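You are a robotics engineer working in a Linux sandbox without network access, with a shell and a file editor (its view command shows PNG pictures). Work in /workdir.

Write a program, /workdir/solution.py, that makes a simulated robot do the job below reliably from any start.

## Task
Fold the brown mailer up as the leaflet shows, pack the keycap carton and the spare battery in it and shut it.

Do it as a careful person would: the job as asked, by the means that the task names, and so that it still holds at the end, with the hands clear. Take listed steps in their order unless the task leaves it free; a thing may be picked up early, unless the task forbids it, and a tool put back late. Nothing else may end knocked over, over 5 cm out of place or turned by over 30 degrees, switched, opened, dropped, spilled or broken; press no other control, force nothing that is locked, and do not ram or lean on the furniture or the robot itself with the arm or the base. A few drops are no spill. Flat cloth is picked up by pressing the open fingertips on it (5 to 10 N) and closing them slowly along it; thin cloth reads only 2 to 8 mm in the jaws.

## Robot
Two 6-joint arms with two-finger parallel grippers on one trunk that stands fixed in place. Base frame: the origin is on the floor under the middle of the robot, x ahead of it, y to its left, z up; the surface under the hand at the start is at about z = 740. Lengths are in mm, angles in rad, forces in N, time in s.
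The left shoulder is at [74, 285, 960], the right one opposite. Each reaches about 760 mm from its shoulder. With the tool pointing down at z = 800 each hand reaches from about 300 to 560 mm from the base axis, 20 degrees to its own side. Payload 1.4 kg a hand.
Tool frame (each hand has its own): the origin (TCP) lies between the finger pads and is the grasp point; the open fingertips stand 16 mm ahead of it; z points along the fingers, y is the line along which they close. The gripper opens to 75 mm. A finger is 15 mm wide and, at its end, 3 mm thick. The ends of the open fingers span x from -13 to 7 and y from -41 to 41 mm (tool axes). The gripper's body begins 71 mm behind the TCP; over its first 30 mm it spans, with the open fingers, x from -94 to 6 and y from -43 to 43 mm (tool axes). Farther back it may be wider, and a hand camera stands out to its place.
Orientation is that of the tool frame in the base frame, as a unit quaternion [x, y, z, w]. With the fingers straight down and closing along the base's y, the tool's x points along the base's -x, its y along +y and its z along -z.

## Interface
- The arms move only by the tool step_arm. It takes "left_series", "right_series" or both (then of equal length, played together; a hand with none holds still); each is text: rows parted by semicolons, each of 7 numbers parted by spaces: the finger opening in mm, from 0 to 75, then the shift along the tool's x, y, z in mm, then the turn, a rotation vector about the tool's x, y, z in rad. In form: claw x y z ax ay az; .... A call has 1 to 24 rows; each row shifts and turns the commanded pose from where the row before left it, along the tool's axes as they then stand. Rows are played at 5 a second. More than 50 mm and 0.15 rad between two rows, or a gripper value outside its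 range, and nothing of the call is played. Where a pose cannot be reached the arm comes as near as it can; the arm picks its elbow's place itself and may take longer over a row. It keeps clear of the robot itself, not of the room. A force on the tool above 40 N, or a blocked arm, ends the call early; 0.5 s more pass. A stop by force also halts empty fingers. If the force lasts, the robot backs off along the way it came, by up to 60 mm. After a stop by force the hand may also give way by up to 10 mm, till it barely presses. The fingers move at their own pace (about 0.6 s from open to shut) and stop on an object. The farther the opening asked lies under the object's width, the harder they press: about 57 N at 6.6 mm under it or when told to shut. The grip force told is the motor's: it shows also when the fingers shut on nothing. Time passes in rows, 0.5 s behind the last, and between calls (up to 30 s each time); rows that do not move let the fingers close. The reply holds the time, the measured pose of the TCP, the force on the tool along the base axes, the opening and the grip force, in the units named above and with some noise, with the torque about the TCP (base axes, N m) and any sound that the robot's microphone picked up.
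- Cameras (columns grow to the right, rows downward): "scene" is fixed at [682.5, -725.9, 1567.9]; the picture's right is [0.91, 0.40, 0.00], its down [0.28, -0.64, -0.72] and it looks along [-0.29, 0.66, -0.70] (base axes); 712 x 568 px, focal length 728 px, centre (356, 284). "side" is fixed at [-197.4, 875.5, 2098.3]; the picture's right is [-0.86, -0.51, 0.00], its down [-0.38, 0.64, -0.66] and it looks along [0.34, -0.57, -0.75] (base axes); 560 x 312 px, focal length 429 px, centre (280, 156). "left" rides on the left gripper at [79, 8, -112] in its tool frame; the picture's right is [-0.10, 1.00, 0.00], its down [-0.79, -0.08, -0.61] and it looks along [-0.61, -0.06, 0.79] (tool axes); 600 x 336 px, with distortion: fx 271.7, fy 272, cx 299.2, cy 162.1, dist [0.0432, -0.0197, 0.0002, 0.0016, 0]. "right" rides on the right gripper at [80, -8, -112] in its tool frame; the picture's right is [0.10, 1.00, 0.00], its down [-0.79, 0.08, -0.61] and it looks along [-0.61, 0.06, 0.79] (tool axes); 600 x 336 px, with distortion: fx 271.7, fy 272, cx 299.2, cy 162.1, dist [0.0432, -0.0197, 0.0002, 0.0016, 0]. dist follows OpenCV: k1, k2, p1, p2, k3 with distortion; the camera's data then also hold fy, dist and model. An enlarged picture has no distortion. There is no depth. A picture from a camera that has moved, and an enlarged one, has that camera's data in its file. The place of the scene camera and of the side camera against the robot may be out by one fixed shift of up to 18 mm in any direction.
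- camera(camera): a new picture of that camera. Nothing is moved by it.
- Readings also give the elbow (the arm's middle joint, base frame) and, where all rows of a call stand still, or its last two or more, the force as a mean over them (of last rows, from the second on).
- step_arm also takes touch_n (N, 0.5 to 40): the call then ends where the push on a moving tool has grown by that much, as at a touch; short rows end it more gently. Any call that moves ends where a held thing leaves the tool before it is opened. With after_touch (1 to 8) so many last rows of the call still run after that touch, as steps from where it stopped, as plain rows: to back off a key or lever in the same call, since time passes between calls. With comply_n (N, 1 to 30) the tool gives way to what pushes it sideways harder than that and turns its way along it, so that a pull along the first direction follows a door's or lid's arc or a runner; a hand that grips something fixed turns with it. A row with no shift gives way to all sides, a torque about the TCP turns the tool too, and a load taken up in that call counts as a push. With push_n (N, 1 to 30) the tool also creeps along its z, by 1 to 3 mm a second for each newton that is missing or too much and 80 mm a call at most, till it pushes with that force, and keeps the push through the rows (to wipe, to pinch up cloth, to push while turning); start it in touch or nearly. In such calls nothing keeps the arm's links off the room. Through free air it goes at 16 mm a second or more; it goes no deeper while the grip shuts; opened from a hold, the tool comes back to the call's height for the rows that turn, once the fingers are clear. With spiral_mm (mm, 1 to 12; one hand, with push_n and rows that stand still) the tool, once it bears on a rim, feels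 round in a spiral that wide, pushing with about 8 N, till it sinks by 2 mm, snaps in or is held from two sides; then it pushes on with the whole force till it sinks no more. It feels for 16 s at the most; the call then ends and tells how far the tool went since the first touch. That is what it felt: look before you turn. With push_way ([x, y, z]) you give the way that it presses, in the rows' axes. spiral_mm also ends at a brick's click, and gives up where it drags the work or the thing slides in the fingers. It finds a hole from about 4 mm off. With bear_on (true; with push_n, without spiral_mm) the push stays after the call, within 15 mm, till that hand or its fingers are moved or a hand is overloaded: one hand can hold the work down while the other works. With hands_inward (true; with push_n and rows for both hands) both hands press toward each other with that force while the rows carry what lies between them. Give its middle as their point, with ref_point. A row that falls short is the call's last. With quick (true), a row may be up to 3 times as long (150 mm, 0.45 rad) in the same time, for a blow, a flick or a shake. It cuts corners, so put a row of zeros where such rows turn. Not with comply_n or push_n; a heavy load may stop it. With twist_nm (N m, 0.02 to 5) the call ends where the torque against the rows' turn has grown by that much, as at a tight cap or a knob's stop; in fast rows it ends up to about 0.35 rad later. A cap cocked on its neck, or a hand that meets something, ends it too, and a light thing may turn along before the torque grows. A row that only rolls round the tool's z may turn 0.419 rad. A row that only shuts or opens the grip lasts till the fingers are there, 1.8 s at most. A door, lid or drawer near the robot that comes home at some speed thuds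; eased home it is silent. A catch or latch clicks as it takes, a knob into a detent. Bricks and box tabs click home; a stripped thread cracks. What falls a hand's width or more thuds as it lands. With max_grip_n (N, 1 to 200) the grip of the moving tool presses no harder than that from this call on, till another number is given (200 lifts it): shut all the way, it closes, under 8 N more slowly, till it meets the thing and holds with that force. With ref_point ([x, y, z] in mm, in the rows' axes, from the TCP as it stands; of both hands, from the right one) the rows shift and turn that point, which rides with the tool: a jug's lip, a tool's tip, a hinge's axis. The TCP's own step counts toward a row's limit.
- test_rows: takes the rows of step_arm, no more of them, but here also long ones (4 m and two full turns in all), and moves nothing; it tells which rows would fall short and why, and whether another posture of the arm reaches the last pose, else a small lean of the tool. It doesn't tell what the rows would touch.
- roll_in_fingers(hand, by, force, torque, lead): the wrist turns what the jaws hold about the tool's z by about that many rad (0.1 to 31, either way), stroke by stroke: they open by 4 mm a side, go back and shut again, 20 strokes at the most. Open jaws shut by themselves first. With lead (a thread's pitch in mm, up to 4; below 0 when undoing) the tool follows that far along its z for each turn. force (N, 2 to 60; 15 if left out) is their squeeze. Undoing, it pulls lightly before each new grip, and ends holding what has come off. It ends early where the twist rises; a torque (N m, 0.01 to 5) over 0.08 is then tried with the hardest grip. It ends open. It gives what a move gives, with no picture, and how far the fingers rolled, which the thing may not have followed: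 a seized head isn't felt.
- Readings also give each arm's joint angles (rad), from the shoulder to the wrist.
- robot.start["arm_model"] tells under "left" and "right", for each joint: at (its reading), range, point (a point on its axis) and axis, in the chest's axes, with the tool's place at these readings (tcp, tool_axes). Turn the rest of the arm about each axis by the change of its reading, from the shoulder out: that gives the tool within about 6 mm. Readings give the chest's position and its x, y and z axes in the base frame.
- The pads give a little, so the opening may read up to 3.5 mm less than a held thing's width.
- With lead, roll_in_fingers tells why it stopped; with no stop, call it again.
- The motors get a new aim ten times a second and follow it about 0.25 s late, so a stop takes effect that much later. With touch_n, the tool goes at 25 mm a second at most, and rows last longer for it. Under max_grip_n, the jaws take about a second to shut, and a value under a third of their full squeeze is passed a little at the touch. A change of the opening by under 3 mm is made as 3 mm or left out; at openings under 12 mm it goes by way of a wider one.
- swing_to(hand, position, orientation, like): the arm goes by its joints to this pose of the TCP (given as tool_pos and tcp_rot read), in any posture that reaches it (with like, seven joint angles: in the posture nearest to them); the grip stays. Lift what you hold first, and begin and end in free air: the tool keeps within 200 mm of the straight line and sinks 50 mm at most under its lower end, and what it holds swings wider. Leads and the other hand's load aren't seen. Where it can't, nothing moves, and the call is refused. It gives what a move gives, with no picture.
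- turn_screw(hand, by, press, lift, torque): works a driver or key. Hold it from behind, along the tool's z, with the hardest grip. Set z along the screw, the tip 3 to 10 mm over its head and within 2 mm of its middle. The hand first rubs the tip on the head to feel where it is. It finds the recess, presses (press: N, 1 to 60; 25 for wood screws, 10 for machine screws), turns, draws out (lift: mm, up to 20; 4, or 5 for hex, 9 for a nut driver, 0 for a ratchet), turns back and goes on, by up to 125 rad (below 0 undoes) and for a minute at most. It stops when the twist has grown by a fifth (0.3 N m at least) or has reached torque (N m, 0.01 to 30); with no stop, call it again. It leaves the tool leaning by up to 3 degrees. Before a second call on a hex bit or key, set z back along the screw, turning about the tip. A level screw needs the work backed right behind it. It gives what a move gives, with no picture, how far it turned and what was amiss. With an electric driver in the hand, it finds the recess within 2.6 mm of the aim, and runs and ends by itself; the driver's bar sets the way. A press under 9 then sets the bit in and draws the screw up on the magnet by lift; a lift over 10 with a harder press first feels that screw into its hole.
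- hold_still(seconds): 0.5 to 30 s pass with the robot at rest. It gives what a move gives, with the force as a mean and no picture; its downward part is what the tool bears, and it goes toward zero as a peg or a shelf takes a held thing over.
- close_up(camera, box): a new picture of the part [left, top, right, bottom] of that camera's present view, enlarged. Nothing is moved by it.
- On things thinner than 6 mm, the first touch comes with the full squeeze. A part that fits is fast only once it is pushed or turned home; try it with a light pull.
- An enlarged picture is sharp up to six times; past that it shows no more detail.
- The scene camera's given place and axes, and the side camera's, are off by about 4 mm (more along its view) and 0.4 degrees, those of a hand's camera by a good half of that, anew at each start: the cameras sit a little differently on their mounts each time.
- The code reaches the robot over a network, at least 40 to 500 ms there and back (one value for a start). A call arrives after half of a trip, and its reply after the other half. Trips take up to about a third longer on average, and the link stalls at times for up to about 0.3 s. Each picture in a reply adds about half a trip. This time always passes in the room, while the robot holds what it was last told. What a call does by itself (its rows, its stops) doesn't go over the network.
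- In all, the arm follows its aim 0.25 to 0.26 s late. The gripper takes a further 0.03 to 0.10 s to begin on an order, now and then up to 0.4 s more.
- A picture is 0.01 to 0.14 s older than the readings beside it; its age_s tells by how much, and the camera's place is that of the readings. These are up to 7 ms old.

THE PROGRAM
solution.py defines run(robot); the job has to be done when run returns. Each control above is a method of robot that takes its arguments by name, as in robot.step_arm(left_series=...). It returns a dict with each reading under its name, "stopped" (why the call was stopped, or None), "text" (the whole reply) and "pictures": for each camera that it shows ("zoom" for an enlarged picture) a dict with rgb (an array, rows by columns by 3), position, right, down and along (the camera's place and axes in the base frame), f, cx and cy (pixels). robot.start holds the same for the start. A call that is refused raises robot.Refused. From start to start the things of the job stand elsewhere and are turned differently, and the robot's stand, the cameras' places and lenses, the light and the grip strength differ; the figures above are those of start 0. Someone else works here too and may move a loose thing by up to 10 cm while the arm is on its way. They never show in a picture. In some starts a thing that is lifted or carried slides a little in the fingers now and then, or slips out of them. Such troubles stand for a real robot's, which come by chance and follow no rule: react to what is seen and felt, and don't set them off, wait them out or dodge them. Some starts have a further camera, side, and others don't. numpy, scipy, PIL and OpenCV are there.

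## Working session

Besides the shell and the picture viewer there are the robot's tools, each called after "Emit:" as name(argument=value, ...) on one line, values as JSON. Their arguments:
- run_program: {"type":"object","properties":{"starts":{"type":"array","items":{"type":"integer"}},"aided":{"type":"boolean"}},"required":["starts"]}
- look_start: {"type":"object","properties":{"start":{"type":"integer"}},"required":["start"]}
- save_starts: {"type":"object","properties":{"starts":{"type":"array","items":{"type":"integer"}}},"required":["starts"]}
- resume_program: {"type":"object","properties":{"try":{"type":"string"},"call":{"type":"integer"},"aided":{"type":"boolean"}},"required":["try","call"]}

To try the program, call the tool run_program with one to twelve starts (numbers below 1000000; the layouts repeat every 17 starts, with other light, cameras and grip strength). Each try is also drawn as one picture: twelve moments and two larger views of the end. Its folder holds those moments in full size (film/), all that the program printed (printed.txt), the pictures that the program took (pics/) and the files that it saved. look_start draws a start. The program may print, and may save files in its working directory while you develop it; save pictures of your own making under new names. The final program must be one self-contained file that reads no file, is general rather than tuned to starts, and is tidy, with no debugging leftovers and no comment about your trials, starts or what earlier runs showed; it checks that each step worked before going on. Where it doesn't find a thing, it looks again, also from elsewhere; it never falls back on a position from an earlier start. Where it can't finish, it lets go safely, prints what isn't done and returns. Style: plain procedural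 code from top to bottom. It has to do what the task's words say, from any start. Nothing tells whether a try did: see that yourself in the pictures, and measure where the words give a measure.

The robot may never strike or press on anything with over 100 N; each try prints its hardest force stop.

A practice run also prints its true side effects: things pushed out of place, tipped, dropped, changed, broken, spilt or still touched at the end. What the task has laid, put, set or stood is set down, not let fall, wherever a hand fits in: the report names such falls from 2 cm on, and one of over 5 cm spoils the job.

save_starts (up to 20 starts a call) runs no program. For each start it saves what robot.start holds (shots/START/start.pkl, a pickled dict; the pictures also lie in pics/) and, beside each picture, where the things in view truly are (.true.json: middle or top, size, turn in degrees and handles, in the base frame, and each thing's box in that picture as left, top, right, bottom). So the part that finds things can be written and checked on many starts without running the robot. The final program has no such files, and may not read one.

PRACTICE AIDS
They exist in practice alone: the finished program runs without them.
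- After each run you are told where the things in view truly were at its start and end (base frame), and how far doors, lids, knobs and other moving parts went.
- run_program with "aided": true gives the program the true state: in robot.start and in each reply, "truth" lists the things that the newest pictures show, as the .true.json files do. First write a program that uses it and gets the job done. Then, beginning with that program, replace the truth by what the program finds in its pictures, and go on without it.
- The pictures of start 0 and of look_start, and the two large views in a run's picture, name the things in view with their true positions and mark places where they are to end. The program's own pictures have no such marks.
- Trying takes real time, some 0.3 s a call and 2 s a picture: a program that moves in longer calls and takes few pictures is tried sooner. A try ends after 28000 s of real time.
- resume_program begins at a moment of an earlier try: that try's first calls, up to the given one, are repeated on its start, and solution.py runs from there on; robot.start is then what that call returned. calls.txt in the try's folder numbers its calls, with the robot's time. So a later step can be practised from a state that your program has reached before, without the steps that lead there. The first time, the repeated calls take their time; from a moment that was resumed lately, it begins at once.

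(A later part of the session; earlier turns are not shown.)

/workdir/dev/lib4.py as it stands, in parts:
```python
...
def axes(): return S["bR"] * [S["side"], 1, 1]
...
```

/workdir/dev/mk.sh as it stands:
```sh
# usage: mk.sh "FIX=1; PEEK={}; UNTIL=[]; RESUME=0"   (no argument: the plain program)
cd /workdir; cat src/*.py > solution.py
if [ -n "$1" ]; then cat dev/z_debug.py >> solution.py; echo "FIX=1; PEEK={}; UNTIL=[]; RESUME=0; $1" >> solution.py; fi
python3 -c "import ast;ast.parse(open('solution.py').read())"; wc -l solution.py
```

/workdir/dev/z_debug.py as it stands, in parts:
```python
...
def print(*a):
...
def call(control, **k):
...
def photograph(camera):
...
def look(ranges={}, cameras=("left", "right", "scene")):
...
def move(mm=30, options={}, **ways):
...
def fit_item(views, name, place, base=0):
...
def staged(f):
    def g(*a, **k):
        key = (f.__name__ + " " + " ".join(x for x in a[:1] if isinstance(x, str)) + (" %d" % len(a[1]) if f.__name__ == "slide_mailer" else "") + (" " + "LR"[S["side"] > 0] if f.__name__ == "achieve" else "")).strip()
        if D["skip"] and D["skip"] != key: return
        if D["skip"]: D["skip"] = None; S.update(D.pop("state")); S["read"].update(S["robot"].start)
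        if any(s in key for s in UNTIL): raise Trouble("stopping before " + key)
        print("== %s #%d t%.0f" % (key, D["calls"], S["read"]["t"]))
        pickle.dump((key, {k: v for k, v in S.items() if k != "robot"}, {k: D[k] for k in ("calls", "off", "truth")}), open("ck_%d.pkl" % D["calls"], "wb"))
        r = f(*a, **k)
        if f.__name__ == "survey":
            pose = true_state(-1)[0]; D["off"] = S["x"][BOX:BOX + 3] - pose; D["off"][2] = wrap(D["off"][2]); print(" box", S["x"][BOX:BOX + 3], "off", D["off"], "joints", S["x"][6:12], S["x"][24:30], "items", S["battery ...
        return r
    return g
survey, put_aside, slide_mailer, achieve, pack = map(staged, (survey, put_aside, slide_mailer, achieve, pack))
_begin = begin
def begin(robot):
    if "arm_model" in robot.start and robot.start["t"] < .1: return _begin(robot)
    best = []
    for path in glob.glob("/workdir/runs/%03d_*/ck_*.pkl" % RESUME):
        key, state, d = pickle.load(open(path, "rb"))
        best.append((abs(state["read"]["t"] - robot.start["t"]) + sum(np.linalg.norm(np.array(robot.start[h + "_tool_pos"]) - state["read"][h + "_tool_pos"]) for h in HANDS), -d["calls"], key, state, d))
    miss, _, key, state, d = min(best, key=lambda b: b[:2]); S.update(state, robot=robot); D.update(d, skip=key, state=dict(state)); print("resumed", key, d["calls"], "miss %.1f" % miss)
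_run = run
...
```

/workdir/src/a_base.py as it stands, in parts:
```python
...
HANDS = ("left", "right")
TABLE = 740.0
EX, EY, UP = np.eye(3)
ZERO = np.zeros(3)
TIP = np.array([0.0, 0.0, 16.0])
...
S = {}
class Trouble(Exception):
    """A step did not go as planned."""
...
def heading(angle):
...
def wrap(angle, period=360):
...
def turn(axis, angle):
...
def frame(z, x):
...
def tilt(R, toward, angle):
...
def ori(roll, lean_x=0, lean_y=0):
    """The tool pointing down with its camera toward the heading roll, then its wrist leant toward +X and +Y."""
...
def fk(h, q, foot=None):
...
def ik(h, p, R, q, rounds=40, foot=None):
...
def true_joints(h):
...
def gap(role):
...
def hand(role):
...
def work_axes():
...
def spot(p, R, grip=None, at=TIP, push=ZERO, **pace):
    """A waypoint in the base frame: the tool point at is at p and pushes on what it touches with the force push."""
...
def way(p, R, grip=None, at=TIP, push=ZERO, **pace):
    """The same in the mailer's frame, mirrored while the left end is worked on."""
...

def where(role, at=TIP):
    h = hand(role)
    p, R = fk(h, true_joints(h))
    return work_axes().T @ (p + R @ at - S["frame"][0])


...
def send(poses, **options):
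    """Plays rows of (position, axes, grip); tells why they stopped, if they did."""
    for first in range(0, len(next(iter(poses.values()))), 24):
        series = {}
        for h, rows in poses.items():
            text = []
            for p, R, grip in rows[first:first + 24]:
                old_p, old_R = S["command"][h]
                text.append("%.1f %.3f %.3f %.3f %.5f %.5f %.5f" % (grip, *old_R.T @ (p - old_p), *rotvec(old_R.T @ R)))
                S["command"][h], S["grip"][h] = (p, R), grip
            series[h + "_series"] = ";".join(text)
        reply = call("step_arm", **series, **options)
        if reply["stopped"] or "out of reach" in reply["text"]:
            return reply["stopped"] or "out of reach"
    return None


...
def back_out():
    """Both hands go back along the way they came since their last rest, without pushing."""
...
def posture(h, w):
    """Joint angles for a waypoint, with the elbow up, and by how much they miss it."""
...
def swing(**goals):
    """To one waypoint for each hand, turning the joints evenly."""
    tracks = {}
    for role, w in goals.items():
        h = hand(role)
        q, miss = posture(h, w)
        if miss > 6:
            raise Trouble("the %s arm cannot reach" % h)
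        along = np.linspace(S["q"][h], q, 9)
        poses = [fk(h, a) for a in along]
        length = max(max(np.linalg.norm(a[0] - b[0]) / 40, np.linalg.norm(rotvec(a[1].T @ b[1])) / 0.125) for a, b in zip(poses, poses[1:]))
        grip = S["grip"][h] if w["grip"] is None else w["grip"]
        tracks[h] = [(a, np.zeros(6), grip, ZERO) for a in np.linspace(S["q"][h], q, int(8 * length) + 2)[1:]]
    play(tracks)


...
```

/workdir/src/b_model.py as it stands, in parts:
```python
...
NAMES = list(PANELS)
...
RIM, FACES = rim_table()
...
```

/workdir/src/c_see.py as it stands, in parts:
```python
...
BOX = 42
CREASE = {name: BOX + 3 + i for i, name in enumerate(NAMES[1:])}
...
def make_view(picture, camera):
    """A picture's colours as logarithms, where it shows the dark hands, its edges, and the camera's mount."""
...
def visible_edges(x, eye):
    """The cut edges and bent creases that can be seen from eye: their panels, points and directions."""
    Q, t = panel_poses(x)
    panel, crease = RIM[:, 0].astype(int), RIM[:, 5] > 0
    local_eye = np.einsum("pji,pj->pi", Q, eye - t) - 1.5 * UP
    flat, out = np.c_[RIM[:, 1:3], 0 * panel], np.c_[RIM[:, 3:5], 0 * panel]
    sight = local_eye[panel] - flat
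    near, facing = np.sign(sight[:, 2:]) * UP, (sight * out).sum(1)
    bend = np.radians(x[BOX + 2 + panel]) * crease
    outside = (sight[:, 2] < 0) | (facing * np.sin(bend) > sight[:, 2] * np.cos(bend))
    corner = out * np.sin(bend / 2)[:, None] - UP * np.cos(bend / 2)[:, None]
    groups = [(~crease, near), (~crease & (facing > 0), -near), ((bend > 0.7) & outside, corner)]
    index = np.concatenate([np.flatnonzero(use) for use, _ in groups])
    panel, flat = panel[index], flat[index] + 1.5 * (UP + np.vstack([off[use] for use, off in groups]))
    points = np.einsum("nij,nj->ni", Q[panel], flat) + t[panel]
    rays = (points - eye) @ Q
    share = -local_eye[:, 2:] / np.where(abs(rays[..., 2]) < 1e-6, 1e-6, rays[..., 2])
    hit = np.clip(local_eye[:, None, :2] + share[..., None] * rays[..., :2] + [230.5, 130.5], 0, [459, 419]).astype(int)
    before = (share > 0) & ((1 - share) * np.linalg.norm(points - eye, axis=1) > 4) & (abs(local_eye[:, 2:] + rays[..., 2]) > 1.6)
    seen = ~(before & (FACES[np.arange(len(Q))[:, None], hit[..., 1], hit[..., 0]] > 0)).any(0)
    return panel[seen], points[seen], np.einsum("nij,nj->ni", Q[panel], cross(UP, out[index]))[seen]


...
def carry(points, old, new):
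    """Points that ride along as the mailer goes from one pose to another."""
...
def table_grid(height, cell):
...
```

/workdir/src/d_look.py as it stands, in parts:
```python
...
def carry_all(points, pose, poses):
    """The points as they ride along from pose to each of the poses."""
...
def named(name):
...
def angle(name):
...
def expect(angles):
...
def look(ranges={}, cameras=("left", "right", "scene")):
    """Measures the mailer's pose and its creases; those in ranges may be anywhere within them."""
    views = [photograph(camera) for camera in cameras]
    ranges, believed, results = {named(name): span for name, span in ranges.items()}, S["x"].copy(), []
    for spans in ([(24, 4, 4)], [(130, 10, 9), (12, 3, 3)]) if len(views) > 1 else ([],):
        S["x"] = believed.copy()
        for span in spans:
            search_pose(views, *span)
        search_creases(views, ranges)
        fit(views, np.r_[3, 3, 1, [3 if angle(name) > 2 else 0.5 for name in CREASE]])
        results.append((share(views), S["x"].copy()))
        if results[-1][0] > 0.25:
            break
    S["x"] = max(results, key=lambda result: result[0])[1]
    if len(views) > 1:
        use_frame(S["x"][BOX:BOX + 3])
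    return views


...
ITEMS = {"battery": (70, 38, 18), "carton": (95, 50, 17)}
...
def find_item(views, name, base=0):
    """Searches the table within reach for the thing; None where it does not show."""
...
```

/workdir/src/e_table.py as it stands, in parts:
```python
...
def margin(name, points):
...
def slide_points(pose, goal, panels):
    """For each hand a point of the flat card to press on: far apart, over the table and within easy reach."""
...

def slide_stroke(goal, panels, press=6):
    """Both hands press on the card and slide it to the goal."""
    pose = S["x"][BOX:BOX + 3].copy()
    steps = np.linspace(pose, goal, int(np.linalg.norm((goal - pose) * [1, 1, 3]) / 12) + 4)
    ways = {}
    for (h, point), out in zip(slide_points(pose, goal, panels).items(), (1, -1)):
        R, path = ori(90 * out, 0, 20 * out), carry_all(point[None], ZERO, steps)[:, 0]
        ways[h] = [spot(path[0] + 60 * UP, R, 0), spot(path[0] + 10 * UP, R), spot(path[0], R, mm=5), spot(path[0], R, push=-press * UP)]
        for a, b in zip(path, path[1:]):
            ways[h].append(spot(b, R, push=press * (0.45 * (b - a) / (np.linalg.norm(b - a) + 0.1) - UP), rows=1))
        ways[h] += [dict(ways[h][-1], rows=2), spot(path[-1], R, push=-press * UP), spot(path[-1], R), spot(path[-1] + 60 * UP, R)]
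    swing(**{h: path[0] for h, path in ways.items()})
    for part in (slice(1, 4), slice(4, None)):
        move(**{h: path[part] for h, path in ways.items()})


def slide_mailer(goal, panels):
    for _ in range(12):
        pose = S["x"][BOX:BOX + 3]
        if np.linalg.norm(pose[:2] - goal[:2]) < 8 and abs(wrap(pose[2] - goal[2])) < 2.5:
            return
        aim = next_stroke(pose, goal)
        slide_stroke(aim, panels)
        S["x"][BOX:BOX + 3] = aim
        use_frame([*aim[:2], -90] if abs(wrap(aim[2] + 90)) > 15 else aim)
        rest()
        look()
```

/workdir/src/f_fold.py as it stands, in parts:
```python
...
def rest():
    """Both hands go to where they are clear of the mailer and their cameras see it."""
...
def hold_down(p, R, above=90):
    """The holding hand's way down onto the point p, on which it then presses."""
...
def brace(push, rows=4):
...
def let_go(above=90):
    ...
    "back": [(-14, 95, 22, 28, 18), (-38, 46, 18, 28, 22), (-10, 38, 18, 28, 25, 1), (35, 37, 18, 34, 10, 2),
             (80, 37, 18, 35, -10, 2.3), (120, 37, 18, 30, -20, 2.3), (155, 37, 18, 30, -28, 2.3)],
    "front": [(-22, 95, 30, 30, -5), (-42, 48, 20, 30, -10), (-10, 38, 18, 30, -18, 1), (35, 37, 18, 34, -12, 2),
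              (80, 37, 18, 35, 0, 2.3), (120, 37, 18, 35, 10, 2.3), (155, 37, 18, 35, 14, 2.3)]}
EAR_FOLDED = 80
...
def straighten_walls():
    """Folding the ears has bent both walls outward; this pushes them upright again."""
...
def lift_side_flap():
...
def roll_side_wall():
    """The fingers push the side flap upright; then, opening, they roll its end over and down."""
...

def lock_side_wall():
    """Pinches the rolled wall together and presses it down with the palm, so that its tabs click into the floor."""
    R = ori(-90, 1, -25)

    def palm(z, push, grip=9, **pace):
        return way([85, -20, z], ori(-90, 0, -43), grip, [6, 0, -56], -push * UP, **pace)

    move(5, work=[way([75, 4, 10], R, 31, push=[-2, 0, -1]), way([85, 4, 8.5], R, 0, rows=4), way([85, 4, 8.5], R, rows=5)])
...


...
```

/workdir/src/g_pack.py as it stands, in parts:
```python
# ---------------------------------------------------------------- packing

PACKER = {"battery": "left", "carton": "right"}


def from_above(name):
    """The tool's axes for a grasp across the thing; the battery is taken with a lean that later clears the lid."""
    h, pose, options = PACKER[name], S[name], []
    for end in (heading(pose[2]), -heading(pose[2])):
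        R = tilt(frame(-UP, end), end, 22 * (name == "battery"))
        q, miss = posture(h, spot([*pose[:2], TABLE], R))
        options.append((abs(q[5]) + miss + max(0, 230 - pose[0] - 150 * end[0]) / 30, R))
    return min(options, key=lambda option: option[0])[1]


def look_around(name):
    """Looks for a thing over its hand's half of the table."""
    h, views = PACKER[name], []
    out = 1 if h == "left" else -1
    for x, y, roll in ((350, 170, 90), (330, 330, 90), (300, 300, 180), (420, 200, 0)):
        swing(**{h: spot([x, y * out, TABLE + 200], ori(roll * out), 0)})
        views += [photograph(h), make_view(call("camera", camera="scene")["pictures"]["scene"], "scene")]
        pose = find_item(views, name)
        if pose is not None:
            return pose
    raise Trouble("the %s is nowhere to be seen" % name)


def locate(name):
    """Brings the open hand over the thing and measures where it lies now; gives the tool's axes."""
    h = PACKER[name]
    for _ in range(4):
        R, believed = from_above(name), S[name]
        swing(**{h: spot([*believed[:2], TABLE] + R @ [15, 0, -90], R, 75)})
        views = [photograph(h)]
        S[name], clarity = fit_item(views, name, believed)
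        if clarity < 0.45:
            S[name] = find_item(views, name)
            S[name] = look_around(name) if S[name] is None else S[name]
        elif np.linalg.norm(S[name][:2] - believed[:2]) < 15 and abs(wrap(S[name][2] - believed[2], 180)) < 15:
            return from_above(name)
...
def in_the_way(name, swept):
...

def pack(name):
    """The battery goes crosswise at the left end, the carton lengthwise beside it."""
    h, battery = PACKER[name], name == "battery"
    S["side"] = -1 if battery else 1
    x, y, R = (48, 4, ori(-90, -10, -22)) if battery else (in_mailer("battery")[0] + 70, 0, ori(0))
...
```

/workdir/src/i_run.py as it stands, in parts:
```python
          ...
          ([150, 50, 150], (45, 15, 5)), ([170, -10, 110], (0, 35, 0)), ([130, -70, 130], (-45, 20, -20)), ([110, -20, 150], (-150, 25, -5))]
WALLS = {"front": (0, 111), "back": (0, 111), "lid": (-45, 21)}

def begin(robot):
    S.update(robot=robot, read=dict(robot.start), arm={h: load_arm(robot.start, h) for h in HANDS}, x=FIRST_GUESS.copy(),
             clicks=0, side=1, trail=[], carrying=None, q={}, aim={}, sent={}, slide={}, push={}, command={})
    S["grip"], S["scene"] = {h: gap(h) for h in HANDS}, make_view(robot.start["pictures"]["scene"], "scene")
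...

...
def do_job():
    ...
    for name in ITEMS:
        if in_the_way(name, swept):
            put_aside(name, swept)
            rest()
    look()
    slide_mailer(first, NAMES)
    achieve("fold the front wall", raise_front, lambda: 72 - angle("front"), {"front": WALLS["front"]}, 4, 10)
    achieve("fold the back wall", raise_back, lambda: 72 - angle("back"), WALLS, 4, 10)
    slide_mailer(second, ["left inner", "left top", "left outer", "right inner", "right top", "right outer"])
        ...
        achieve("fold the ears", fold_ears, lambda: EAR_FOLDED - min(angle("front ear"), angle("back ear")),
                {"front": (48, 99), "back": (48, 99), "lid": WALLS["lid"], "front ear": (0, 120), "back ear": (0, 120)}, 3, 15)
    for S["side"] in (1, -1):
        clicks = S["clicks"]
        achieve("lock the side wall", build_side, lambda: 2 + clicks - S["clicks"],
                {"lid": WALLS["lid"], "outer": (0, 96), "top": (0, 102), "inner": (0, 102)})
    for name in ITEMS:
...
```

```bash
cd /workdir; cp -r src dev/src_ctx9; python3 - <<'E'
import re
def sub(f, a, b, n=1):
    s=open(f).read(); assert s.count(a)>=1, (f,a); open(f,'w').write(s.replace(a,b) if n==0 else s.replace(a,b,n))
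A='src/a_base.py'
sub(A,'''def where(role, at=TIP):
    h = hand(role)
    p, R = fk(h, true_joints(h))
    return work_axes().T @ (p + R @ at - S["frame"][0])
''','''def tip(h, at=TIP):
    p, R = fk(h, true_joints(h))
    return p + R @ at


def where(role, at=TIP):
    return work_axes().T @ (tip(hand(role), at) - S["frame"][0])
''')
sub(A,'''        reply = call("step_arm", **series, **options)
''','''        try:
            reply = call("step_arm", **series, **options)
        except S["robot"].Refused as refusal:
            return str(refusal)
''')
C='src/c_see.py'
sub(C,'''    seen = ~(before & (FACES[np.arange(len(Q))[:, None], hit[..., 1], hit[..., 0]] > 0)).any(0)
''','''    seen = ~(before & (FACES[np.arange(len(Q))[:, None], hit[..., 1], hit[..., 0]] > 0)).any(0)
    seen &= ~np.array(["ear" in name and x[CREASE[name.split()[0] + " inner"]] > 70 for name in NAMES])[panel] & (points[:, 2] > TABLE - 0.5)
''')
D='src/d_look.py'
sub(D,'''    ranges, believed, results = {named(name): span for name, span in ranges.items()}, S["x"].copy(), []
''','''    ranges = {named(name): span for name, span in ranges.items() if named(name) not in S["locked"]}
    believed, results = S["x"].copy(), []
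''')
sub(D,'''[3 if angle(name) > 2 else 0.5 for name in CREASE]''','''[0.05 if name in S["locked"] else 3 if abs(angle(name)) > 2 else 0.5 for name in CREASE]''')
T='src/e_table.py'
s=open(T).read(); i=s.index('def slide_stroke'); j=s.index('def slide_mailer')
s=s[:i]+'''def slide_stroke(goal, panels, press=6):
    """Both hands press on the card and slide it to the goal; what the soft arms lag behind is then made up."""
    pose, paths, R = S["x"][BOX:BOX + 3].copy(), {}, {"left": ori(90, 0, 20), "right": ori(-90, 0, -20)}
    steps = np.linspace(pose, goal, int(np.linalg.norm((goal - pose) * [1, 1, 3]) / 12) + 4)
    for h, point in slide_points(pose, goal, panels).items():
        path = carry_all(point[None], ZERO, steps)[:, 0]
        paths[h] = [spot(b, R[h], push=press * (0.45 * (b - a) / (np.linalg.norm(b - a) + 0.1) - UP), rows=1) for a, b in zip([path[0], *path], path)]
    starts = {h: paths[h][0]["p"] for h in HANDS}
    swing(**{h: spot(p + 60 * UP, R[h], 0) for h, p in starts.items()})
    move(**{h: [spot(p + 10 * UP, R[h]), spot(p, R[h], mm=5), dict(paths[h][0], rows=2)] for h, p in starts.items()})
    ends = {h: tip(h) + paths[h][-1]["p"] - p for h, p in starts.items()}
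    for _ in range(4):
        move(**paths)
        lags = {h: (ends[h] - tip(h)) * [1, 1, 0] for h in HANDS}
        if max(map(np.linalg.norm, lags.values())) < 3:
            break
        paths = {h: [dict(paths[h][-1], p=paths[h][-1]["p"] + np.clip(lags[h], -15, 15), rows=3)] for h in HANDS}
    ends = {h: np.r_[tip(h)[:2], TABLE + 2] for h in HANDS}
    move(**{h: [spot(p, R[h], push=-press * UP, rows=3), spot(p, R[h]), spot(p + 60 * UP, R[h])] for h, p in ends.items()})


'''+s[j:]
open(T,'w').write(s)
F='src/f_fold.py'
s=open(F).read(); i=s.index('def lock_side_wall')
s=s[:i]+'''def pinch_side_wall():
    """Pinches the rolled wall together, which brings its tabs into the mouths of their slots."""
    R = ori(-90, 1, -25)
    move(5, work=[way([75, 4, 10], R, 31, push=[-2, 0, -1]), way([85, 4, 8.5], R, 0, rows=4), way([85, 4, 8.5], R, rows=5)])
    z = where("work")[2]
    move(work=[way([86, 4, z], R, 13, push=EX, rows=4), way([87, 4, z - 5], R, push=[2, 0, -3], rows=4), way([87, 4, z - 5], R, push=[2, 0, -3], rows=3)])
    move(hold=[brace(ZERO, 6)], work=[way([85, 4, z - 3], R, 34, rows=4), way([85, 0, 90], R, mm=20)])
    expect({"outer": 90, "top": 80, "inner": 100, "front ear": 90, "back ear": 90, "front": 90, "back": 89})


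def press_side_wall():
    """Both fingertips press on the wall's top, so that its tabs click into the floor."""
    def on_top(z, push=0, **pace):
        return way([83, -3, z], ori(0, -6, -8), 40, TIP - 3 * EX, -push * UP, **pace)

    move(hold=let_go() + [way([-150, -20, 145], ori(195, -20, -5))], work=[way([140, -10, 120], ori(-45, 20, -15), 40)])
    move(work=[on_top(95), on_top(72, mm=12), on_top(65, mm=4), on_top(65, 6, rows=3), on_top(64, 18, rows=5), on_top(64, 18, rows=3)])
    move(work=[on_top(64, rows=5), on_top(100, mm=15)])


def build_side(attempt):
    move(hold=hold_down(np.array([-28, 0, 2]), ori(180, -32, -3)), work=[way([180, -10, 130], ori(0, 25, -8))])
    if angle("outer") < 20:
        straighten_walls()
        lift_side_flap()
    roll_side_wall()
    pinch_side_wall()
    press_side_wall()
    if S["clicks"] >= 2:
        parts = {named(name): 90 for name in ("front ear", "back ear", "outer", "top", "inner")}
        expect(parts)
        S["locked"] |= set(parts)


'''
open(F,'w').write(s)
sub(F,'(155, 37, 18, 30, -28, 2.3)','(150, 37, 18, 30, -28, 2.3)')
sub(F,'(155, 37, 18, 35, 14, 2.3)','(145, 37, 18, 35, 14, 2.3)')
G='src/g_pack.py'
open(G,'w').write('''# ---------------------------------------------------------------- packing

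PACKER = {"battery": "left", "carton": "right"}
PACKING = {"battery": ori(-90, -10, -22), "carton": ori(0)}


def in_mailer(name):
    """The thing's middle, how far it reaches from there along X and Y, and its yaw, in the mailer's frame."""
    pose = S["x"][BOX:BOX + 3]
    yaw = S[name][2] - pose[2]
    return carry(np.r_[S[name][:2], 0], pose, ZERO)[:2], abs(turn(UP, yaw))[:2, :2] @ ITEMS[name][:2] / 2, yaw


def inside(name):
    return bool(S["locked"]) and (abs(in_mailer(name)[0]) < [85, 54]).all()


def from_above(name):
    """The tool's axes for a grasp across the thing; the battery is taken with a lean that later clears the lid."""
    h, pose, options = PACKER[name], S[name], []
    if inside(name):
        return turn(UP, wrap(in_mailer(name)[2] - 90 * (name == "battery"), 180)) @ way(ZERO, PACKING[name])["R"]
    for end in (heading(pose[2]), -heading(pose[2])):
        R = tilt(frame(-UP, end), end, 22 * (name == "battery"))
        q, miss = posture(h, spot([*pose[:2], TABLE], R))
        options.append((abs(q[5]) + miss + max(0, 230 - pose[0] - 150 * end[0]) / 30, R))
    return min(options, key=lambda option: option[0])[1]


def look_around(name):
    """Looks for a thing over its hand's half of the table."""
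    h, views = PACKER[name], []
    out = 1 if h == "left" else -1
    for x, y, roll in ((330, 260, 90), (330, 380, 90), (300, 300, 180), (420, 260, 0), (330, 200, -60)):
        swing(**{h: spot([x, y * out, TABLE + 200], ori(roll * out), 0)})
        views += [photograph(h), make_view(call("camera", camera="scene")["pictures"]["scene"], "scene")]
        pose = find_item(views, name)
        if pose is not None:
            return pose
    raise Trouble("the %s is nowhere to be seen" % name)


def locate(name):
    """Brings the open hand over the thing and measures where it lies now; gives the tool's axes."""
    h = PACKER[name]
    for _ in range(4):
        R, believed, base = from_above(name), S[name], 3 * inside(name)
        swing(**{h: spot([*believed[:2], TABLE] + R @ [15, 0, -90], R, 75)})
        views = [photograph(h)]
        pose, clarity = fit_item(views, name, believed, base)
        if clarity < 0.45:
            pose = find_item(views, name, base)
        S[name] = look_around(name) if pose is None else pose
        if clarity >= 0.45 and np.linalg.norm(pose[:2] - believed[:2]) < 15 and abs(wrap(pose[2] - believed[2], 180)) < 15:
            return from_above(name)
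    raise Trouble("the %s does not show clearly" % name)


def held(name):
    return abs(gap(PACKER[name]) + 1 - ITEMS[name][1]) < 4


def check_held(name):
    if not held(name):
        raise Trouble("the %s is not in the fingers" % name)


def pick_up(name):
    """Gives the height of the fingertips over the thing's underside."""
    h, R = PACKER[name], locate(name)
    z, place = 5 + 6.5 * abs(R[2, 0]), np.r_[S[name][:2], TABLE + 3 * inside(name)]
    opening = ITEMS[name][1] + (11 if inside(name) else 25)
    move(**{h: [spot(place + 75 * UP, R, opening), spot(place + 30 * UP, R), spot(place + z * UP, R, mm=8)]})
    if tip(h)[2] > place[2] + z + 6:
        raise Trouble("a finger came down on the %s" % name)
    move(options=dict(max_grip_n=20), **{h: [spot(place + z * UP, R, 0, rows=7)]})
    check_held(name)
    S["carrying"] = name
    move(**{h: [spot(place + (z + 12) * UP, R, mm=5)]})
    check_held(name)
    return z


def set_down(name, place, R, lift):
    h = PACKER[name]
    move(**{h: [spot(place + 10 * UP, R, mm=15), spot(place, R, mm=5)]})
    check_held(name)
    S["carrying"], S[name] = None, np.r_[place[:2], np.degrees(np.arctan2(R[1, 1], R[0, 1])) + 90]
    move(options=dict(max_grip_n=200), **{h: [spot(place, R, ITEMS[name][1] + 6, rows=4), spot(place + 35 * UP, R, mm=10), spot(place + lift, R)]})


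def handle(name, step, done, *arguments):
    """Moves a thing until it is seen to lie as it should; one that got away is looked for and taken again."""
    h = PACKER[name]
    S["side"] = 1 if h == "right" else -1
    for _ in range(6):
        if done(name, *arguments):
            return
        try:
            step(name, *arguments)
        except Trouble as trouble:
            print("moving the %s: %s" % (name, trouble))
            carried, S["carrying"], R = S["carrying"], None, fk(h, S["q"][h])[1]
            if carried and held(name):
                back_out()
            else:
                S[name][:2] = tip(h)[:2] if carried else S[name][:2]
                move(options=dict(max_grip_n=200), **{h: [spot(tip(h), R, min(75, gap(h) + 8), rows=3), spot([*tip(h)[:2], TABLE + 120], R, mm=15)]})
            locate(name)
        swing(work=way([150, -20, 145], ori(-15, 14, -5), 0))
        rest()
        look()
    if not done(name, *arguments):
        raise Trouble("could not put the %s in its place" % name)


def out_of_the_way(name, swept):
    return np.linalg.norm(swept[:, :2] - S[name][:2], axis=1).min() > ITEMS[name][0] / 2 + 22


def put_aside(name, swept):
    """Sets a thing down where the blank and the fingers will not come."""
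    h, out = PACKER[name], 1 if PACKER[name] == "left" else -1
    places = table_grid(0, 20).reshape(-1, 3)
    clear = np.linalg.norm(places[:, None, :2] - swept[::7, :2], axis=2).min(1)
    lacking = np.maximum(ITEMS[name][0] / 2 + 55 - clear, 0) + np.maximum(80 - margin("support", places), 0)
    place = places[(np.linalg.norm(places[:, :2] - [370, 330 * out], axis=1) + 10 * lacking).argmin()]
    z = pick_up(name)
    S[name] = np.r_[place[:2], 0]
    R = from_above(name)
    swing(**{h: spot(place + (z + 15) * UP, R)})
    set_down(name, place + z * UP, R, 100 * UP)
    locate(name)


def packed(name):
    """The thing lies clear of where the wings and the tuck come down, and the battery leaves room for the carton."""
    middle, half, _ = in_mailer(name)
    return (middle - half > [-72, -44]).all() and (middle + half < [-24 if name == "battery" else 72, 53]).all()


def pack(name):
    """The battery goes crosswise at the left end, the carton lengthwise beside it."""
    h, R, was_inside = PACKER[name], PACKING[name], inside(name)
    taken = sum(in_mailer("battery")[:2])[0]
    x, last_x, y = (48, 48, 4) if name == "battery" else ((taken + 80) / 2, taken + 49.5, 2)
    z = pick_up(name)
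    if not was_inside:
        swing(work=way([190, -10, z + 15], R), hold=way([-210, -20, 145], ori(195, -20, -5)))
        move(work=[way([175, -10, z + 76], R), way([x, y - 4, z + 76], R)])
    check_held(name)
    seen, clarity = fit_item([photograph(h)], name, tip(h), tip(h)[2] - TABLE - z)
    along = work_axes() @ (EY if name == "battery" else EX)
    slid = along * np.clip((seen[:2] - tip(h)[:2]) @ along[:2], -20, 20) * (clarity > 0.3)
    above, goal = way([x, y, z + 16], R), way([last_x, y, z + 3], R)
    move(15, **{h: [dict(above, p=above["p"] - slid)]})
    set_down(name, goal["p"] - slid, goal["R"], work_axes() @ [0, -8, 90])
    S[name] = fit_item([photograph(h)], name, goal["p"], 3)[0]


''')
I='src/i_run.py'
sub(I,'clicks=0, side=1,','clicks=0, locked=set(), side=1,')
sub(I,'''        if in_the_way(name, swept):
            put_aside(name, swept)
            rest()
''','''        handle(name, put_aside, out_of_the_way, swept)
''')
sub(I,'''        clicks = S["clicks"]
        achieve("lock the side wall", build_side, lambda: 2 + clicks - S["clicks"],
''','''        S["clicks"] = 0
        achieve("lock the side wall", build_side, lambda: named("inner") not in S["locked"],
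''')
sub(I,'''        pack(name)
        rest()
        look()
''','''        handle(name, pack, packed)
''')
sub(I,'''WALLS = {"front": (0, 111), "back": (0, 111), "lid": (-45, 21)}''','''FRONT = {"front": (0, 111), "left front ear": (-24, 6), "right front ear": (-24, 6)}
BACK = {"back": (0, 111), "lid": (-45, 21), "left back ear": (-24, 6), "right back ear": (-24, 6)}''')
sub(I,'{"front": WALLS["front"]}','FRONT'); sub(I,'angle("back"), WALLS,','angle("back"), FRONT | BACK,'); sub(I,'WALLS["lid"]','BACK["lid"]',0)
Z='dev/z_debug.py'
sub(Z,'survey, put_aside, slide_mailer, achieve, pack = map(staged, (survey, put_aside, slide_mailer, achieve, pack))','survey, handle, slide_mailer, achieve = map(staged, (survey, handle, slide_mailer, achieve))')
sub(Z,'''(" %d" % len(a[1]) if f.__name__ == "slide_mailer" else "")''','''(" %d" % len(a[1]) if f.__name__ == "slide_mailer" else " " + a[1].__name__ if f.__name__ == "handle" else "")''')
sub(Z,'''S.update(state, robot=robot);''','''state.setdefault("locked", set()); S.update(state, robot=robot);''')
E
cat src/f_fold.py | grep -n "tip" | head; grep -n "tip" src/h_shut.py | head -5; python3 --version
```

```text
39:    return way(flap["crease"] + z * UP + radial * (flap["reach"] + beyond), R, grip, fingertip(R, out, grip / 2) + [6.5, 0, -deep],
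79:        return way([63, -54, 0] + r * radial, R, grip, fingertip(R, -EY, grip / 2) + 6 * EX, push * across, mm=mm, on_pad=True)
99:    pad = fingertip(R, out, 31) + 6 * EX
110:        return way([x, 54, z] + r * radial, R, 0, fingertip(R, -EY, 2.5), push * across - press * radial, mm=mm)
204:    return way([x, 4, z], R, grip, fingertip(R, -EX, grip / 2), push, on_pad=True)
236:    """Both fingertips press on the wall's top, so that its tabs click into the floor."""
12:        return way(Q @ [x, 115 + up, 1.5 + z] + t, R, grip, fingertip(R, Q[:, 2], grip / 2), Q @ push, on_pad=True, **pace)
27:    grip, tip = 52 * cos_sin(peak - 15)[1] + 3, 52 * swung(EX, peak)[0]
29:           on_lid(69.7 + tip[0], tip[2] - 0.5, grip, [-1.5, 0, 0], 55, rows=3))
38:    """One fingertip on the tuck and one on the lid, which stands open by opening; the torques (N m) bend their creases."""
47:    return way(front + [0, -ahead, up], R, grip, fingertip(R, -EY, grip / 2) + 6.5 * EX,
Python 3.13.15
```

```bash
cd /workdir; python3 - <<'E'
def sub(f, a, b, n=1):
    s=open(f).read(); assert s.count(a)>=1, (f,a); open(f,'w').write(s.replace(a,b) if n==0 else s.replace(a,b,n))
sub('src/h_shut.py','grip, tip = 52','grip, end = 52'); sub('src/h_shut.py','69.7 + tip[0], tip[2] - 0.5','69.7 + end[0], end[2] - 0.5')
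A='src/a_base.py'
sub(A,'''    """To one waypoint for each hand, turning the joints evenly."""''','''    """To one waypoint for each hand, turning the joints evenly, but without sinking on the way."""''')
sub(A,'''        tracks[h] = [(a, np.zeros(6), grip, ZERO) for a in np.linspace(S["q"][h], q, int(8 * length) + 2)[1:]]
''','''        tracks[h] = []
        for t in np.linspace(0, 1, int(8 * length) + 2)[1:]:
            between = S["q"][h] + (q - S["q"][h]) * t
            p, R = fk(h, between)
            p[2] = max(p[2], poses[0][0][2] * (1 - t) + poses[-1][0][2] * t)
            tracks[h].append((ik(h, p, R, between)[0], np.zeros(6), grip, ZERO))
''')
sub('src/g_pack.py','(z + 15) * UP','(z + 20) * UP'); sub('src/g_pack.py','[190, -10, z + 15]','[190, -10, z + 20]')
E
bash dev/mk.sh 'PEEK={k:("work",) for k in ("roll_side_wall","pinch_side_wall","press_side_wall","fold_wing","pack","set_down")}; PEEK.update(fold_tuck=("left",), shut_lid=("left",), slide_stroke=("scene",)); UNTIL=["front wall"]; RESUME=69'; sed -n 1,30p dev/t4.py | cut -c1-200
```

```text
1619 solution.py
exec(open('/workdir/dev/dry2.py').read())
A, B = eval(sys.argv[1]) if len(sys.argv) > 1 else ([338, -60, -95], [378, 0, -90])
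setup(); at(A); rest(); go(raise_front, 0); go(raise_back, 0); at(B); rest()
for S["side"] in (1, -1): go(fold_ears, 0)
expect({"front": 70, "back": 70})
for S["side"] in (1, -1): go(build_side, 0)
S["support"] = S["room"] = np.full((180, 300), 500.)
gap0 = gap; gap = lambda h: ITEMS[S["carrying"]][1] if S["carrying"] else 2
photograph = lambda c: None
def fit_item(v, n, p, b=0): return np.array(p, float), 1
S["battery"], S["carton"] = np.array([370, 330, 0.]), np.array([370, -330, 0.])
for n in ITEMS: go(pack, n)
for S["side"] in (1, -1): go(fold_wing, 0)
go(shut_lid, 0); print(D)
```

Emit:
resume_program(try="069_start5", call=41, aided=true)

```text
start 5: the program ran to its end; ended at 331 s after 183 calls; force stops 0; side effects: none; picture: runs/070_start5/film.png
truly, at the start (base frame, mm): brown mailer middle [495.0, 5.0, 741.0], turned 118.0 degrees; keycap carton middle [457.0, -424.0, 748.0], turned -98.0 degrees; brown mailer inside top [491.0, 3.0, 743.0], turned 118.0 degrees; spare battery middle [529.0, 231.0, 749.0], turned -106.0 degrees; brown mailer tuck flap middle [277.0, -111.0, 741.0], turned to -0.0 degrees (shut 90.0, open 0.0); brown mailer lid middle [347.0, -74.0, 741.0], turned to -0.0 degrees (shut 90.0, open 0.0); brown mailer left lid wing middle [394.0, -162.0, 741.0], turned to 0.0 degrees (shut 90.0, open 0.0); brown mailer right lid wing middle [300.0, 14.0, 741.0], turned to 0.0 degrees (shut 90.0, open 0.0); brown mailer back wall middle [420.0, -35.0, 741.0], turned to -0.0 degrees (shut 90.0, open 0.0); brown mailer left back ear middle [473.0, -130.0, 741.0], turned to 0.0 degrees (shut 90.0, open 0.0); brown mailer right back ear middle [370.0, 62.0, 741.0], turned to 0.0 degrees (shut 90.0, open 0.0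); brown mailer left outer wall middle [551.0, -100.0, 741.0], turned to -0.0 degrees (shut 90.0, open 0.0); brown mailer right inner wall middle [407.0, 169.0, 741.0], turned to 0.0 degrees (shut 90.0, open 0.0); brown mailer left wall top middle [567.0, -129.0, 741.0], turned to 0.0 degrees (shut 90.0, open 0.0); pass stamp middle [0.0, 690.0, 889.0], turned 0.0 degrees; brown mailer left inner wall middle [583.0, -159.0, 741.0], turned to 0.0 degrees (shut 90.0, open 0.0)
truly, at the end (base frame, mm): brown mailer middle [385.0, -59.0, 742.0], turned -105.0 degrees; keycap carton middle [457.0, -424.0, 748.0], turned -98.0 degrees; brown mailer inside top [389.0, -60.0, 743.0], turned -105.0 degrees; spare battery middle [384.0, 331.0, 749.0], turned -180.0 degrees; brown mailer left front ear middle [333.0, 68.0, 742.0], turned to 0.2 degrees (shut 90.0, open 0.0); brown mailer right outer wall middle [355.0, -174.0, 742.0], turned to 0.0 degrees (shut 90.0, open 0.0); brown mailer right wall top middle [346.0, -206.0, 742.0], turned to -0.1 degrees (shut 90.0, open 0.0); brown mailer right front ear middle [277.0, -142.0, 742.0], turned to 0.4 degrees (shut 90.0, open 0.0); brown mailer right inner wall middle [337.0, -238.0, 742.0], turned to 0.1 degrees (shut 90.0, open 0.0); brown mailer left outer wall middle [416.0, 56.0, 742.0], turned to 0.0 degrees (shut 90.0, open 0.0); brown mailer left wall top middle [424.0, 89.0, 742.0], turned to -0.1 degrees (shut 90.0, open 0.0); brown mailer front wall middle [304.0, -37.0, 742.0], turned to 0.1 degrees (shut 90.0, open 0.0); brown mailer left inner wall middle [433.0, 121.0, 742.0], turned to 0.2 degrees (shut 90.0, open 0.0); brown mailer right back ear middle [438.0, -185.0, 742.0], turned to 0.2 degrees (shut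 90.0, open 0.0); brown mailer left back ear middle [493.0, 25.0, 742.0], turned to 0.2 degrees (shut 90.0, open 0.0); brown mailer back wall middle [467.0, -80.0, 741.0], turned to 0.0 degrees (shut 90.0, open 0.0)
truly, parts that move: brown mailer tuck flap turns from 90 (shut) to 0 (open) degrees: -0 at the start, -0.1 to 0.2 on the way, 0.1 at the end; brown mailer lid turns from 90 (shut) to 0 (open) degrees: -0 at the start, -0.1 to -0 on the way, -0 at the end; brown mailer left lid wing turns from 90 (shut) to 0 (open) degrees: 0 at the start, -0.1 to 0.2 on the way, 0.2 at the end; brown mailer right lid wing turns from 90 (shut) to 0 (open) degrees: 0 at the start, -0.1 to 0.2 on the way, 0 at the end; brown mailer back wall turns from 90 (shut) to 0 (open) degrees: -0 at the start, -0.1 to 0.2 on the way, 0 at the end; brown mailer left back ear turns from 90 (shut) to 0 (open) degrees: 0 at the start, 0 to 0.2 on the way, 0.2 at the end; brown mailer right back ear turns from 90 (shut) to 0 (open) degrees: 0 at the start, 0 to 0.3 on the way, 0.2 at the end; brown mailer left outer wall turns from 90 (shut) to 0 (open) degrees: -0 at the start, -0 to 0.1 on the way, 0 at the end
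```

```bash
cd /workdir; cut -c1-200 runs/070_start5/log.txt | sed 's/slide_stroke/ss/' | awk 'NR<=32 || NR>=72' | head -70
```

```text
resumed slide_mailer  17 41 miss 3.5
== slide_mailer  17 #41 t78
  peek0 #44 ss:875 box [0 0] +0 | H 196 -29 4 (-1 -0 -8) W -102 182 5 (-0.3 -1.1 -8.7) g0
  peek1 #46 ss:878 box [-10  38] +0 | H 180 21 5 (-2 3 -9) W -118 225 7 (-1.4 2.7 -8.8) g0
  peek2 #48 ss:878 box [-13  48] +0 | H 178 30 6 (-2 3 -8) W -118 237 7 (-1.3 2.7 -8.9) g0
  peek3 #50 ss:878 box [-13  48] +0 | H 180 30 5 (-1 2 -8) W -118 237 7 (-1.2 2.9 -8.5) g0
  peek4 #52 ss:884 box [-13  48] +0 | H 181 28 62 (-1 -0 -2) W -115 238 62 (-0.5 -0.2 -0.2) g0
 look5 #56 t95 slide_mailer:897 sh0.69 0.5s box [444 -27 118] moved [6 7 0] err [-0.8  1.3 -0.4]
  peek6 #59 ss:875 box [-2  0] +0 | H 136 -34 4 (-1 -0 -8) W -101 181 6 (-0.4 -1.3 -9.9) g0
  peek7 #61 ss:878 box [21  6] +25 | H 158 67 6 (-2 3 -9) W -150 118 5 (-2.2 -5.2 -10.4) g0
  peek8 #63 ss:878 box [24  5] +28 | H 157 74 5 (-1 3 -9) W -156 104 5 (-2.5 -5.0 -9.6) g0
  peek9 #65 ss:878 box [23  4] +29 | H 157 75 5 (-1 3 -8) W -157 100 5 (-2.8 -4.9 -9.8) g0
  peek10 #67 ss:878 box [24  5] +29 | H 157 76 6 (-1 2 -9) W -158 99 5 (-3.1 -4.7 -9.6) g0
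  peek11 #69 ss:884 box [24  5] +29 | H 156 76 64 (-1 -1 -3) W -156 100 62 (-0.4 0.0 -0.4) g0
 look12 #73 t118 slide_mailer:897 sh0.73 0.5s box [430  -7 147] moved [16  3 -7] err [0.5 1.4 0.2]
  peek13 #76 ss:875 box [0 1] -0 | H 56 -94 4 (-1 -0 -8) W -42 254 6 (-0.9 -0.8 -10.1) g0
  peek14 #78 ss:878 box [22  2] +28 | H 137 -17 6 (1 3 -9) W -140 197 5 (-4.0 -3.1 -9.6) g0
  peek15 #80 ss:878 box [24  2] +30 | H 141 -12 6 (1 3 -8) W -149 192 5 (-4.5 -3.0 -9.5) g0
  peek16 #82 ss:878 box [24  2] +30 | H 142 -12 6 (2 2 -7) W -151 191 5 (-4.9 -2.9 -9.8) g0
  peek17 #84 ss:878 box [24  2] +31 | H 143 -12 6 (2 1 -7) W -152 190 5 (-5.0 -2.6 -9.5) g0
  peek18 #86 ss:884 box [24  2] +31 | H 142 -11 62 (-0 -0 -1) W -149 187 60 (-0.8 0.5 0.1) g0
 look19 #90 t142 slide_mailer:897 sh0.73 0.5s box [408   5 178] moved [25 11 -9] err [ 0.3  0.8 -0.5]
  peek20 #93 ss:875 box [0 1] +0 | H -15 -84 4 (-1 0 -8) W 27 253 6 (-1.0 -0.2 -9.0) g0
  peek21 #95 ss:878 box [13  2] +15 | H 65 -65 5 (2 3 -8) W -39 251 5 (-5.4 -0.9 -9.9) g0
  peek22 #97 ss:878 box [13  2] +18 | H 71 -62 6 (2 2 -9) W -52 249 5 (-5.7 -0.6 -9.8) g0
  peek23 #99 ss:878 box [12  2] +18 | H 71 -62 6 (3 2 -8) W -55 249 5 (-5.7 -0.2 -9.5) g0
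  peek24 #101 ss:878 box [12  2] +19 | H 72 -62 6 (2 2 -8) W -58 249 5 (-5.8 0.2 -9.5) g0
  peek25 #103 ss:884 box [12  2] +19 | H 70 -61 63 (-1 0 -2) W -56 245 60 (-0.3 0.8 0.0) g0
 look26 #107 t165 slide_mailer:897 sh0.75 0.5s box [395   5 197] moved [ 29  16 -10] err [-1.6  1.3 -0.5]
  peek27 #110 ss:875 box [-1  2] +0 | H -80 -95 4 (-0 1 -8) W 81 188 6 (-1.2 0.0 -9.3) g0
  peek28 #112 ss:878 box [4 6] +18 | H 25 -108 3 (5 1 -6) W 19 212 5 (-4.2 0.6 -8.8) g0
  peek29 #114 ss:878 box [3 7] +19 | H 44 -107 3 (4 1 -6) W 13 213 5 (-4.3 0.9 -8.5) g0
  peek69 #215 ss:878 box [ 1 -4] +1 | H -174 -103 4 (2 -4 -5) W 198 30 6 (-2.0 2.6 -10.8) g0
  peek70 #217 ss:884 box [ 1 -4] +1 | H -173 -100 64 (0 1 -3) W 196 31 63 (-0.1 0.7 -2.1) g0
 look71 #221 t326 slide_mailer:897 sh0.71 0.4s box [369 -58 255] moved [ 31   2 -10] err [-2.4  0.1  0.1]
Not finished: stopping before achieve fold the front wall R
  peek72 #224 end box [-1  2] -0 | H -101 -68 144 (-0 0 -0) W 126 -30 146 (0.0 0.6 -1.3) g0
done t326 calls 224 real 335
```

Emit:
resume_program(try="069_start5", call=249, aided=true)

```text
start 5: the program ran to its end; ended at 685 s after 83 calls; force stops 0; side effects: none; picture: runs/071_start5/film.png
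truly, at the start (base frame, mm): brown mailer middle [495.0, 5.0, 741.0], turned 118.0 degrees; keycap carton middle [457.0, -424.0, 748.0], turned -98.0 degrees; brown mailer inside top [491.0, 3.0, 743.0], turned 118.0 degrees; spare battery middle [529.0, 231.0, 749.0], turned -106.0 degrees; brown mailer tuck flap middle [277.0, -111.0, 741.0], turned to -0.0 degrees (shut 90.0, open 0.0); brown mailer lid middle [347.0, -74.0, 741.0], turned to -0.0 degrees (shut 90.0, open 0.0); brown mailer left lid wing middle [394.0, -162.0, 741.0], turned to 0.0 degrees (shut 90.0, open 0.0); brown mailer right lid wing middle [300.0, 14.0, 741.0], turned to 0.0 degrees (shut 90.0, open 0.0); brown mailer back wall middle [420.0, -35.0, 741.0], turned to -0.0 degrees (shut 90.0, open 0.0); brown mailer left back ear middle [473.0, -130.0, 741.0], turned to 0.0 degrees (shut 90.0, open 0.0); brown mailer right back ear middle [370.0, 62.0, 741.0], turned to 0.0 degrees (shut 90.0, open 0.0); brown mailer left outer wall middle [551.0, -100.0, 741.0], turned to -0.0 degrees (shut 90.0, open 0.0); brown mailer right inner wall middle [407.0, 169.0, 741.0], turned to 0.0 degrees (shut 90.0, open 0.0); brown mailer left wall top middle [567.0, -129.0, 741.0], turned to 0.0 degrees (shut 90.0, open 0.0); pass stamp middle [0.0, 690.0, 889.0], turned 0.0 degrees; brown mailer left inner wall middle [583.0, -159.0, 741.0], turned to 0.0 degrees (shut 90.0, open 0.0)
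truly, at the end (base frame, mm): brown mailer middle [388.0, -8.0, 741.0], turned -93.0 degrees; keycap carton middle [457.0, -424.0, 748.0], turned -98.0 degrees; brown mailer inside top [392.0, -8.0, 743.0], turned -93.0 degrees; spare battery middle [384.0, 331.0, 749.0], turned -180.0 degrees; brown mailer right inner wall middle [382.0, -131.0, 793.0], turned to 61.5 degrees (shut 90.0, open 0.0); brown mailer left lid wing middle [482.0, 87.0, 848.0], turned to 0.2 degrees (shut 90.0, open 0.0); brown mailer right lid wing middle [471.0, -112.0, 848.0], turned to 0.3 degrees (shut 90.0, open 0.0); brown mailer right front ear middle [352.0, -89.0, 772.0], turned to 94.3 degrees (shut 90.0, open 0.0); brown mailer left front ear middle [360.0, 74.0, 772.0], turned to 101.1 degrees (shut 90.0, open 0.0); brown mailer right wall top middle [381.0, -153.0, 770.0], turned to 53.1 degrees (shut 90.0, open 0.0); brown mailer left back ear middle [428.0, 73.0, 774.0], turned to 93.5 degrees (shut 90.0, open 0.0); brown mailer right back ear middle [419.0, -93.0, 774.0], turned to 93.2 degrees (shut 90.0, open 0.0); brown mailer right outer wall middle [382.0, -124.0, 754.0], turned to 24.2 degrees (shut 90.0, open 0.0); brown mailer left outer wall middle [395.0, 111.0, 742.0], turned to 0.1 degrees (shut 90.0, open 0.0); brown mailer left wall top middle [396.0, 145.0, 742.0], turned to -0.1 degrees (shut 90.0, open 0.0); brown mailer lid middle [477.0, -13.0, 848.0], turned to -19.9 degrees (shut 90.0, open 0.0)
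truly, parts that move: brown mailer tuck flap turns from 90 (shut) to 0 (open) degrees: -0 at the start, -1.2 to 0.4 on the way, -1.2 at the end; brown mailer lid turns from 90 (shut) to 0 (open) degrees: -0 at the start, -44.9 to 14 on the way, -19.9 at the end; brown mailer left lid wing turns from 90 (shut) to 0 (open) degrees: 0 at the start, -0.1 to 0.3 on the way, 0.2 at the end; brown mailer right lid wing turns from 90 (shut) to 0 (open) degrees: 0 at the start, -0.2 to 9.5 on the way, 0.3 at the end; brown mailer back wall turns from 90 (shut) to 0 (open) degrees: -0 at the start, -0.1 to 147.3 on the way, 81.4 at the end; brown mailer left back ear turns from 90 (shut) to 0 (open) degrees: 0 at the start, -28.8 to 159.6 on the way, 93.5 at the end; brown mailer right back ear turns from 90 (shut) to 0 (open) degrees: 0 at the start, -28.8 to 164.9 on the way, 93.2 at the end; brown mailer left outer wall turns from 90 (shut) to 0 (open) degrees: -0 at the start, -0.2 to 0.1 on the way, 0.1 at the end
```

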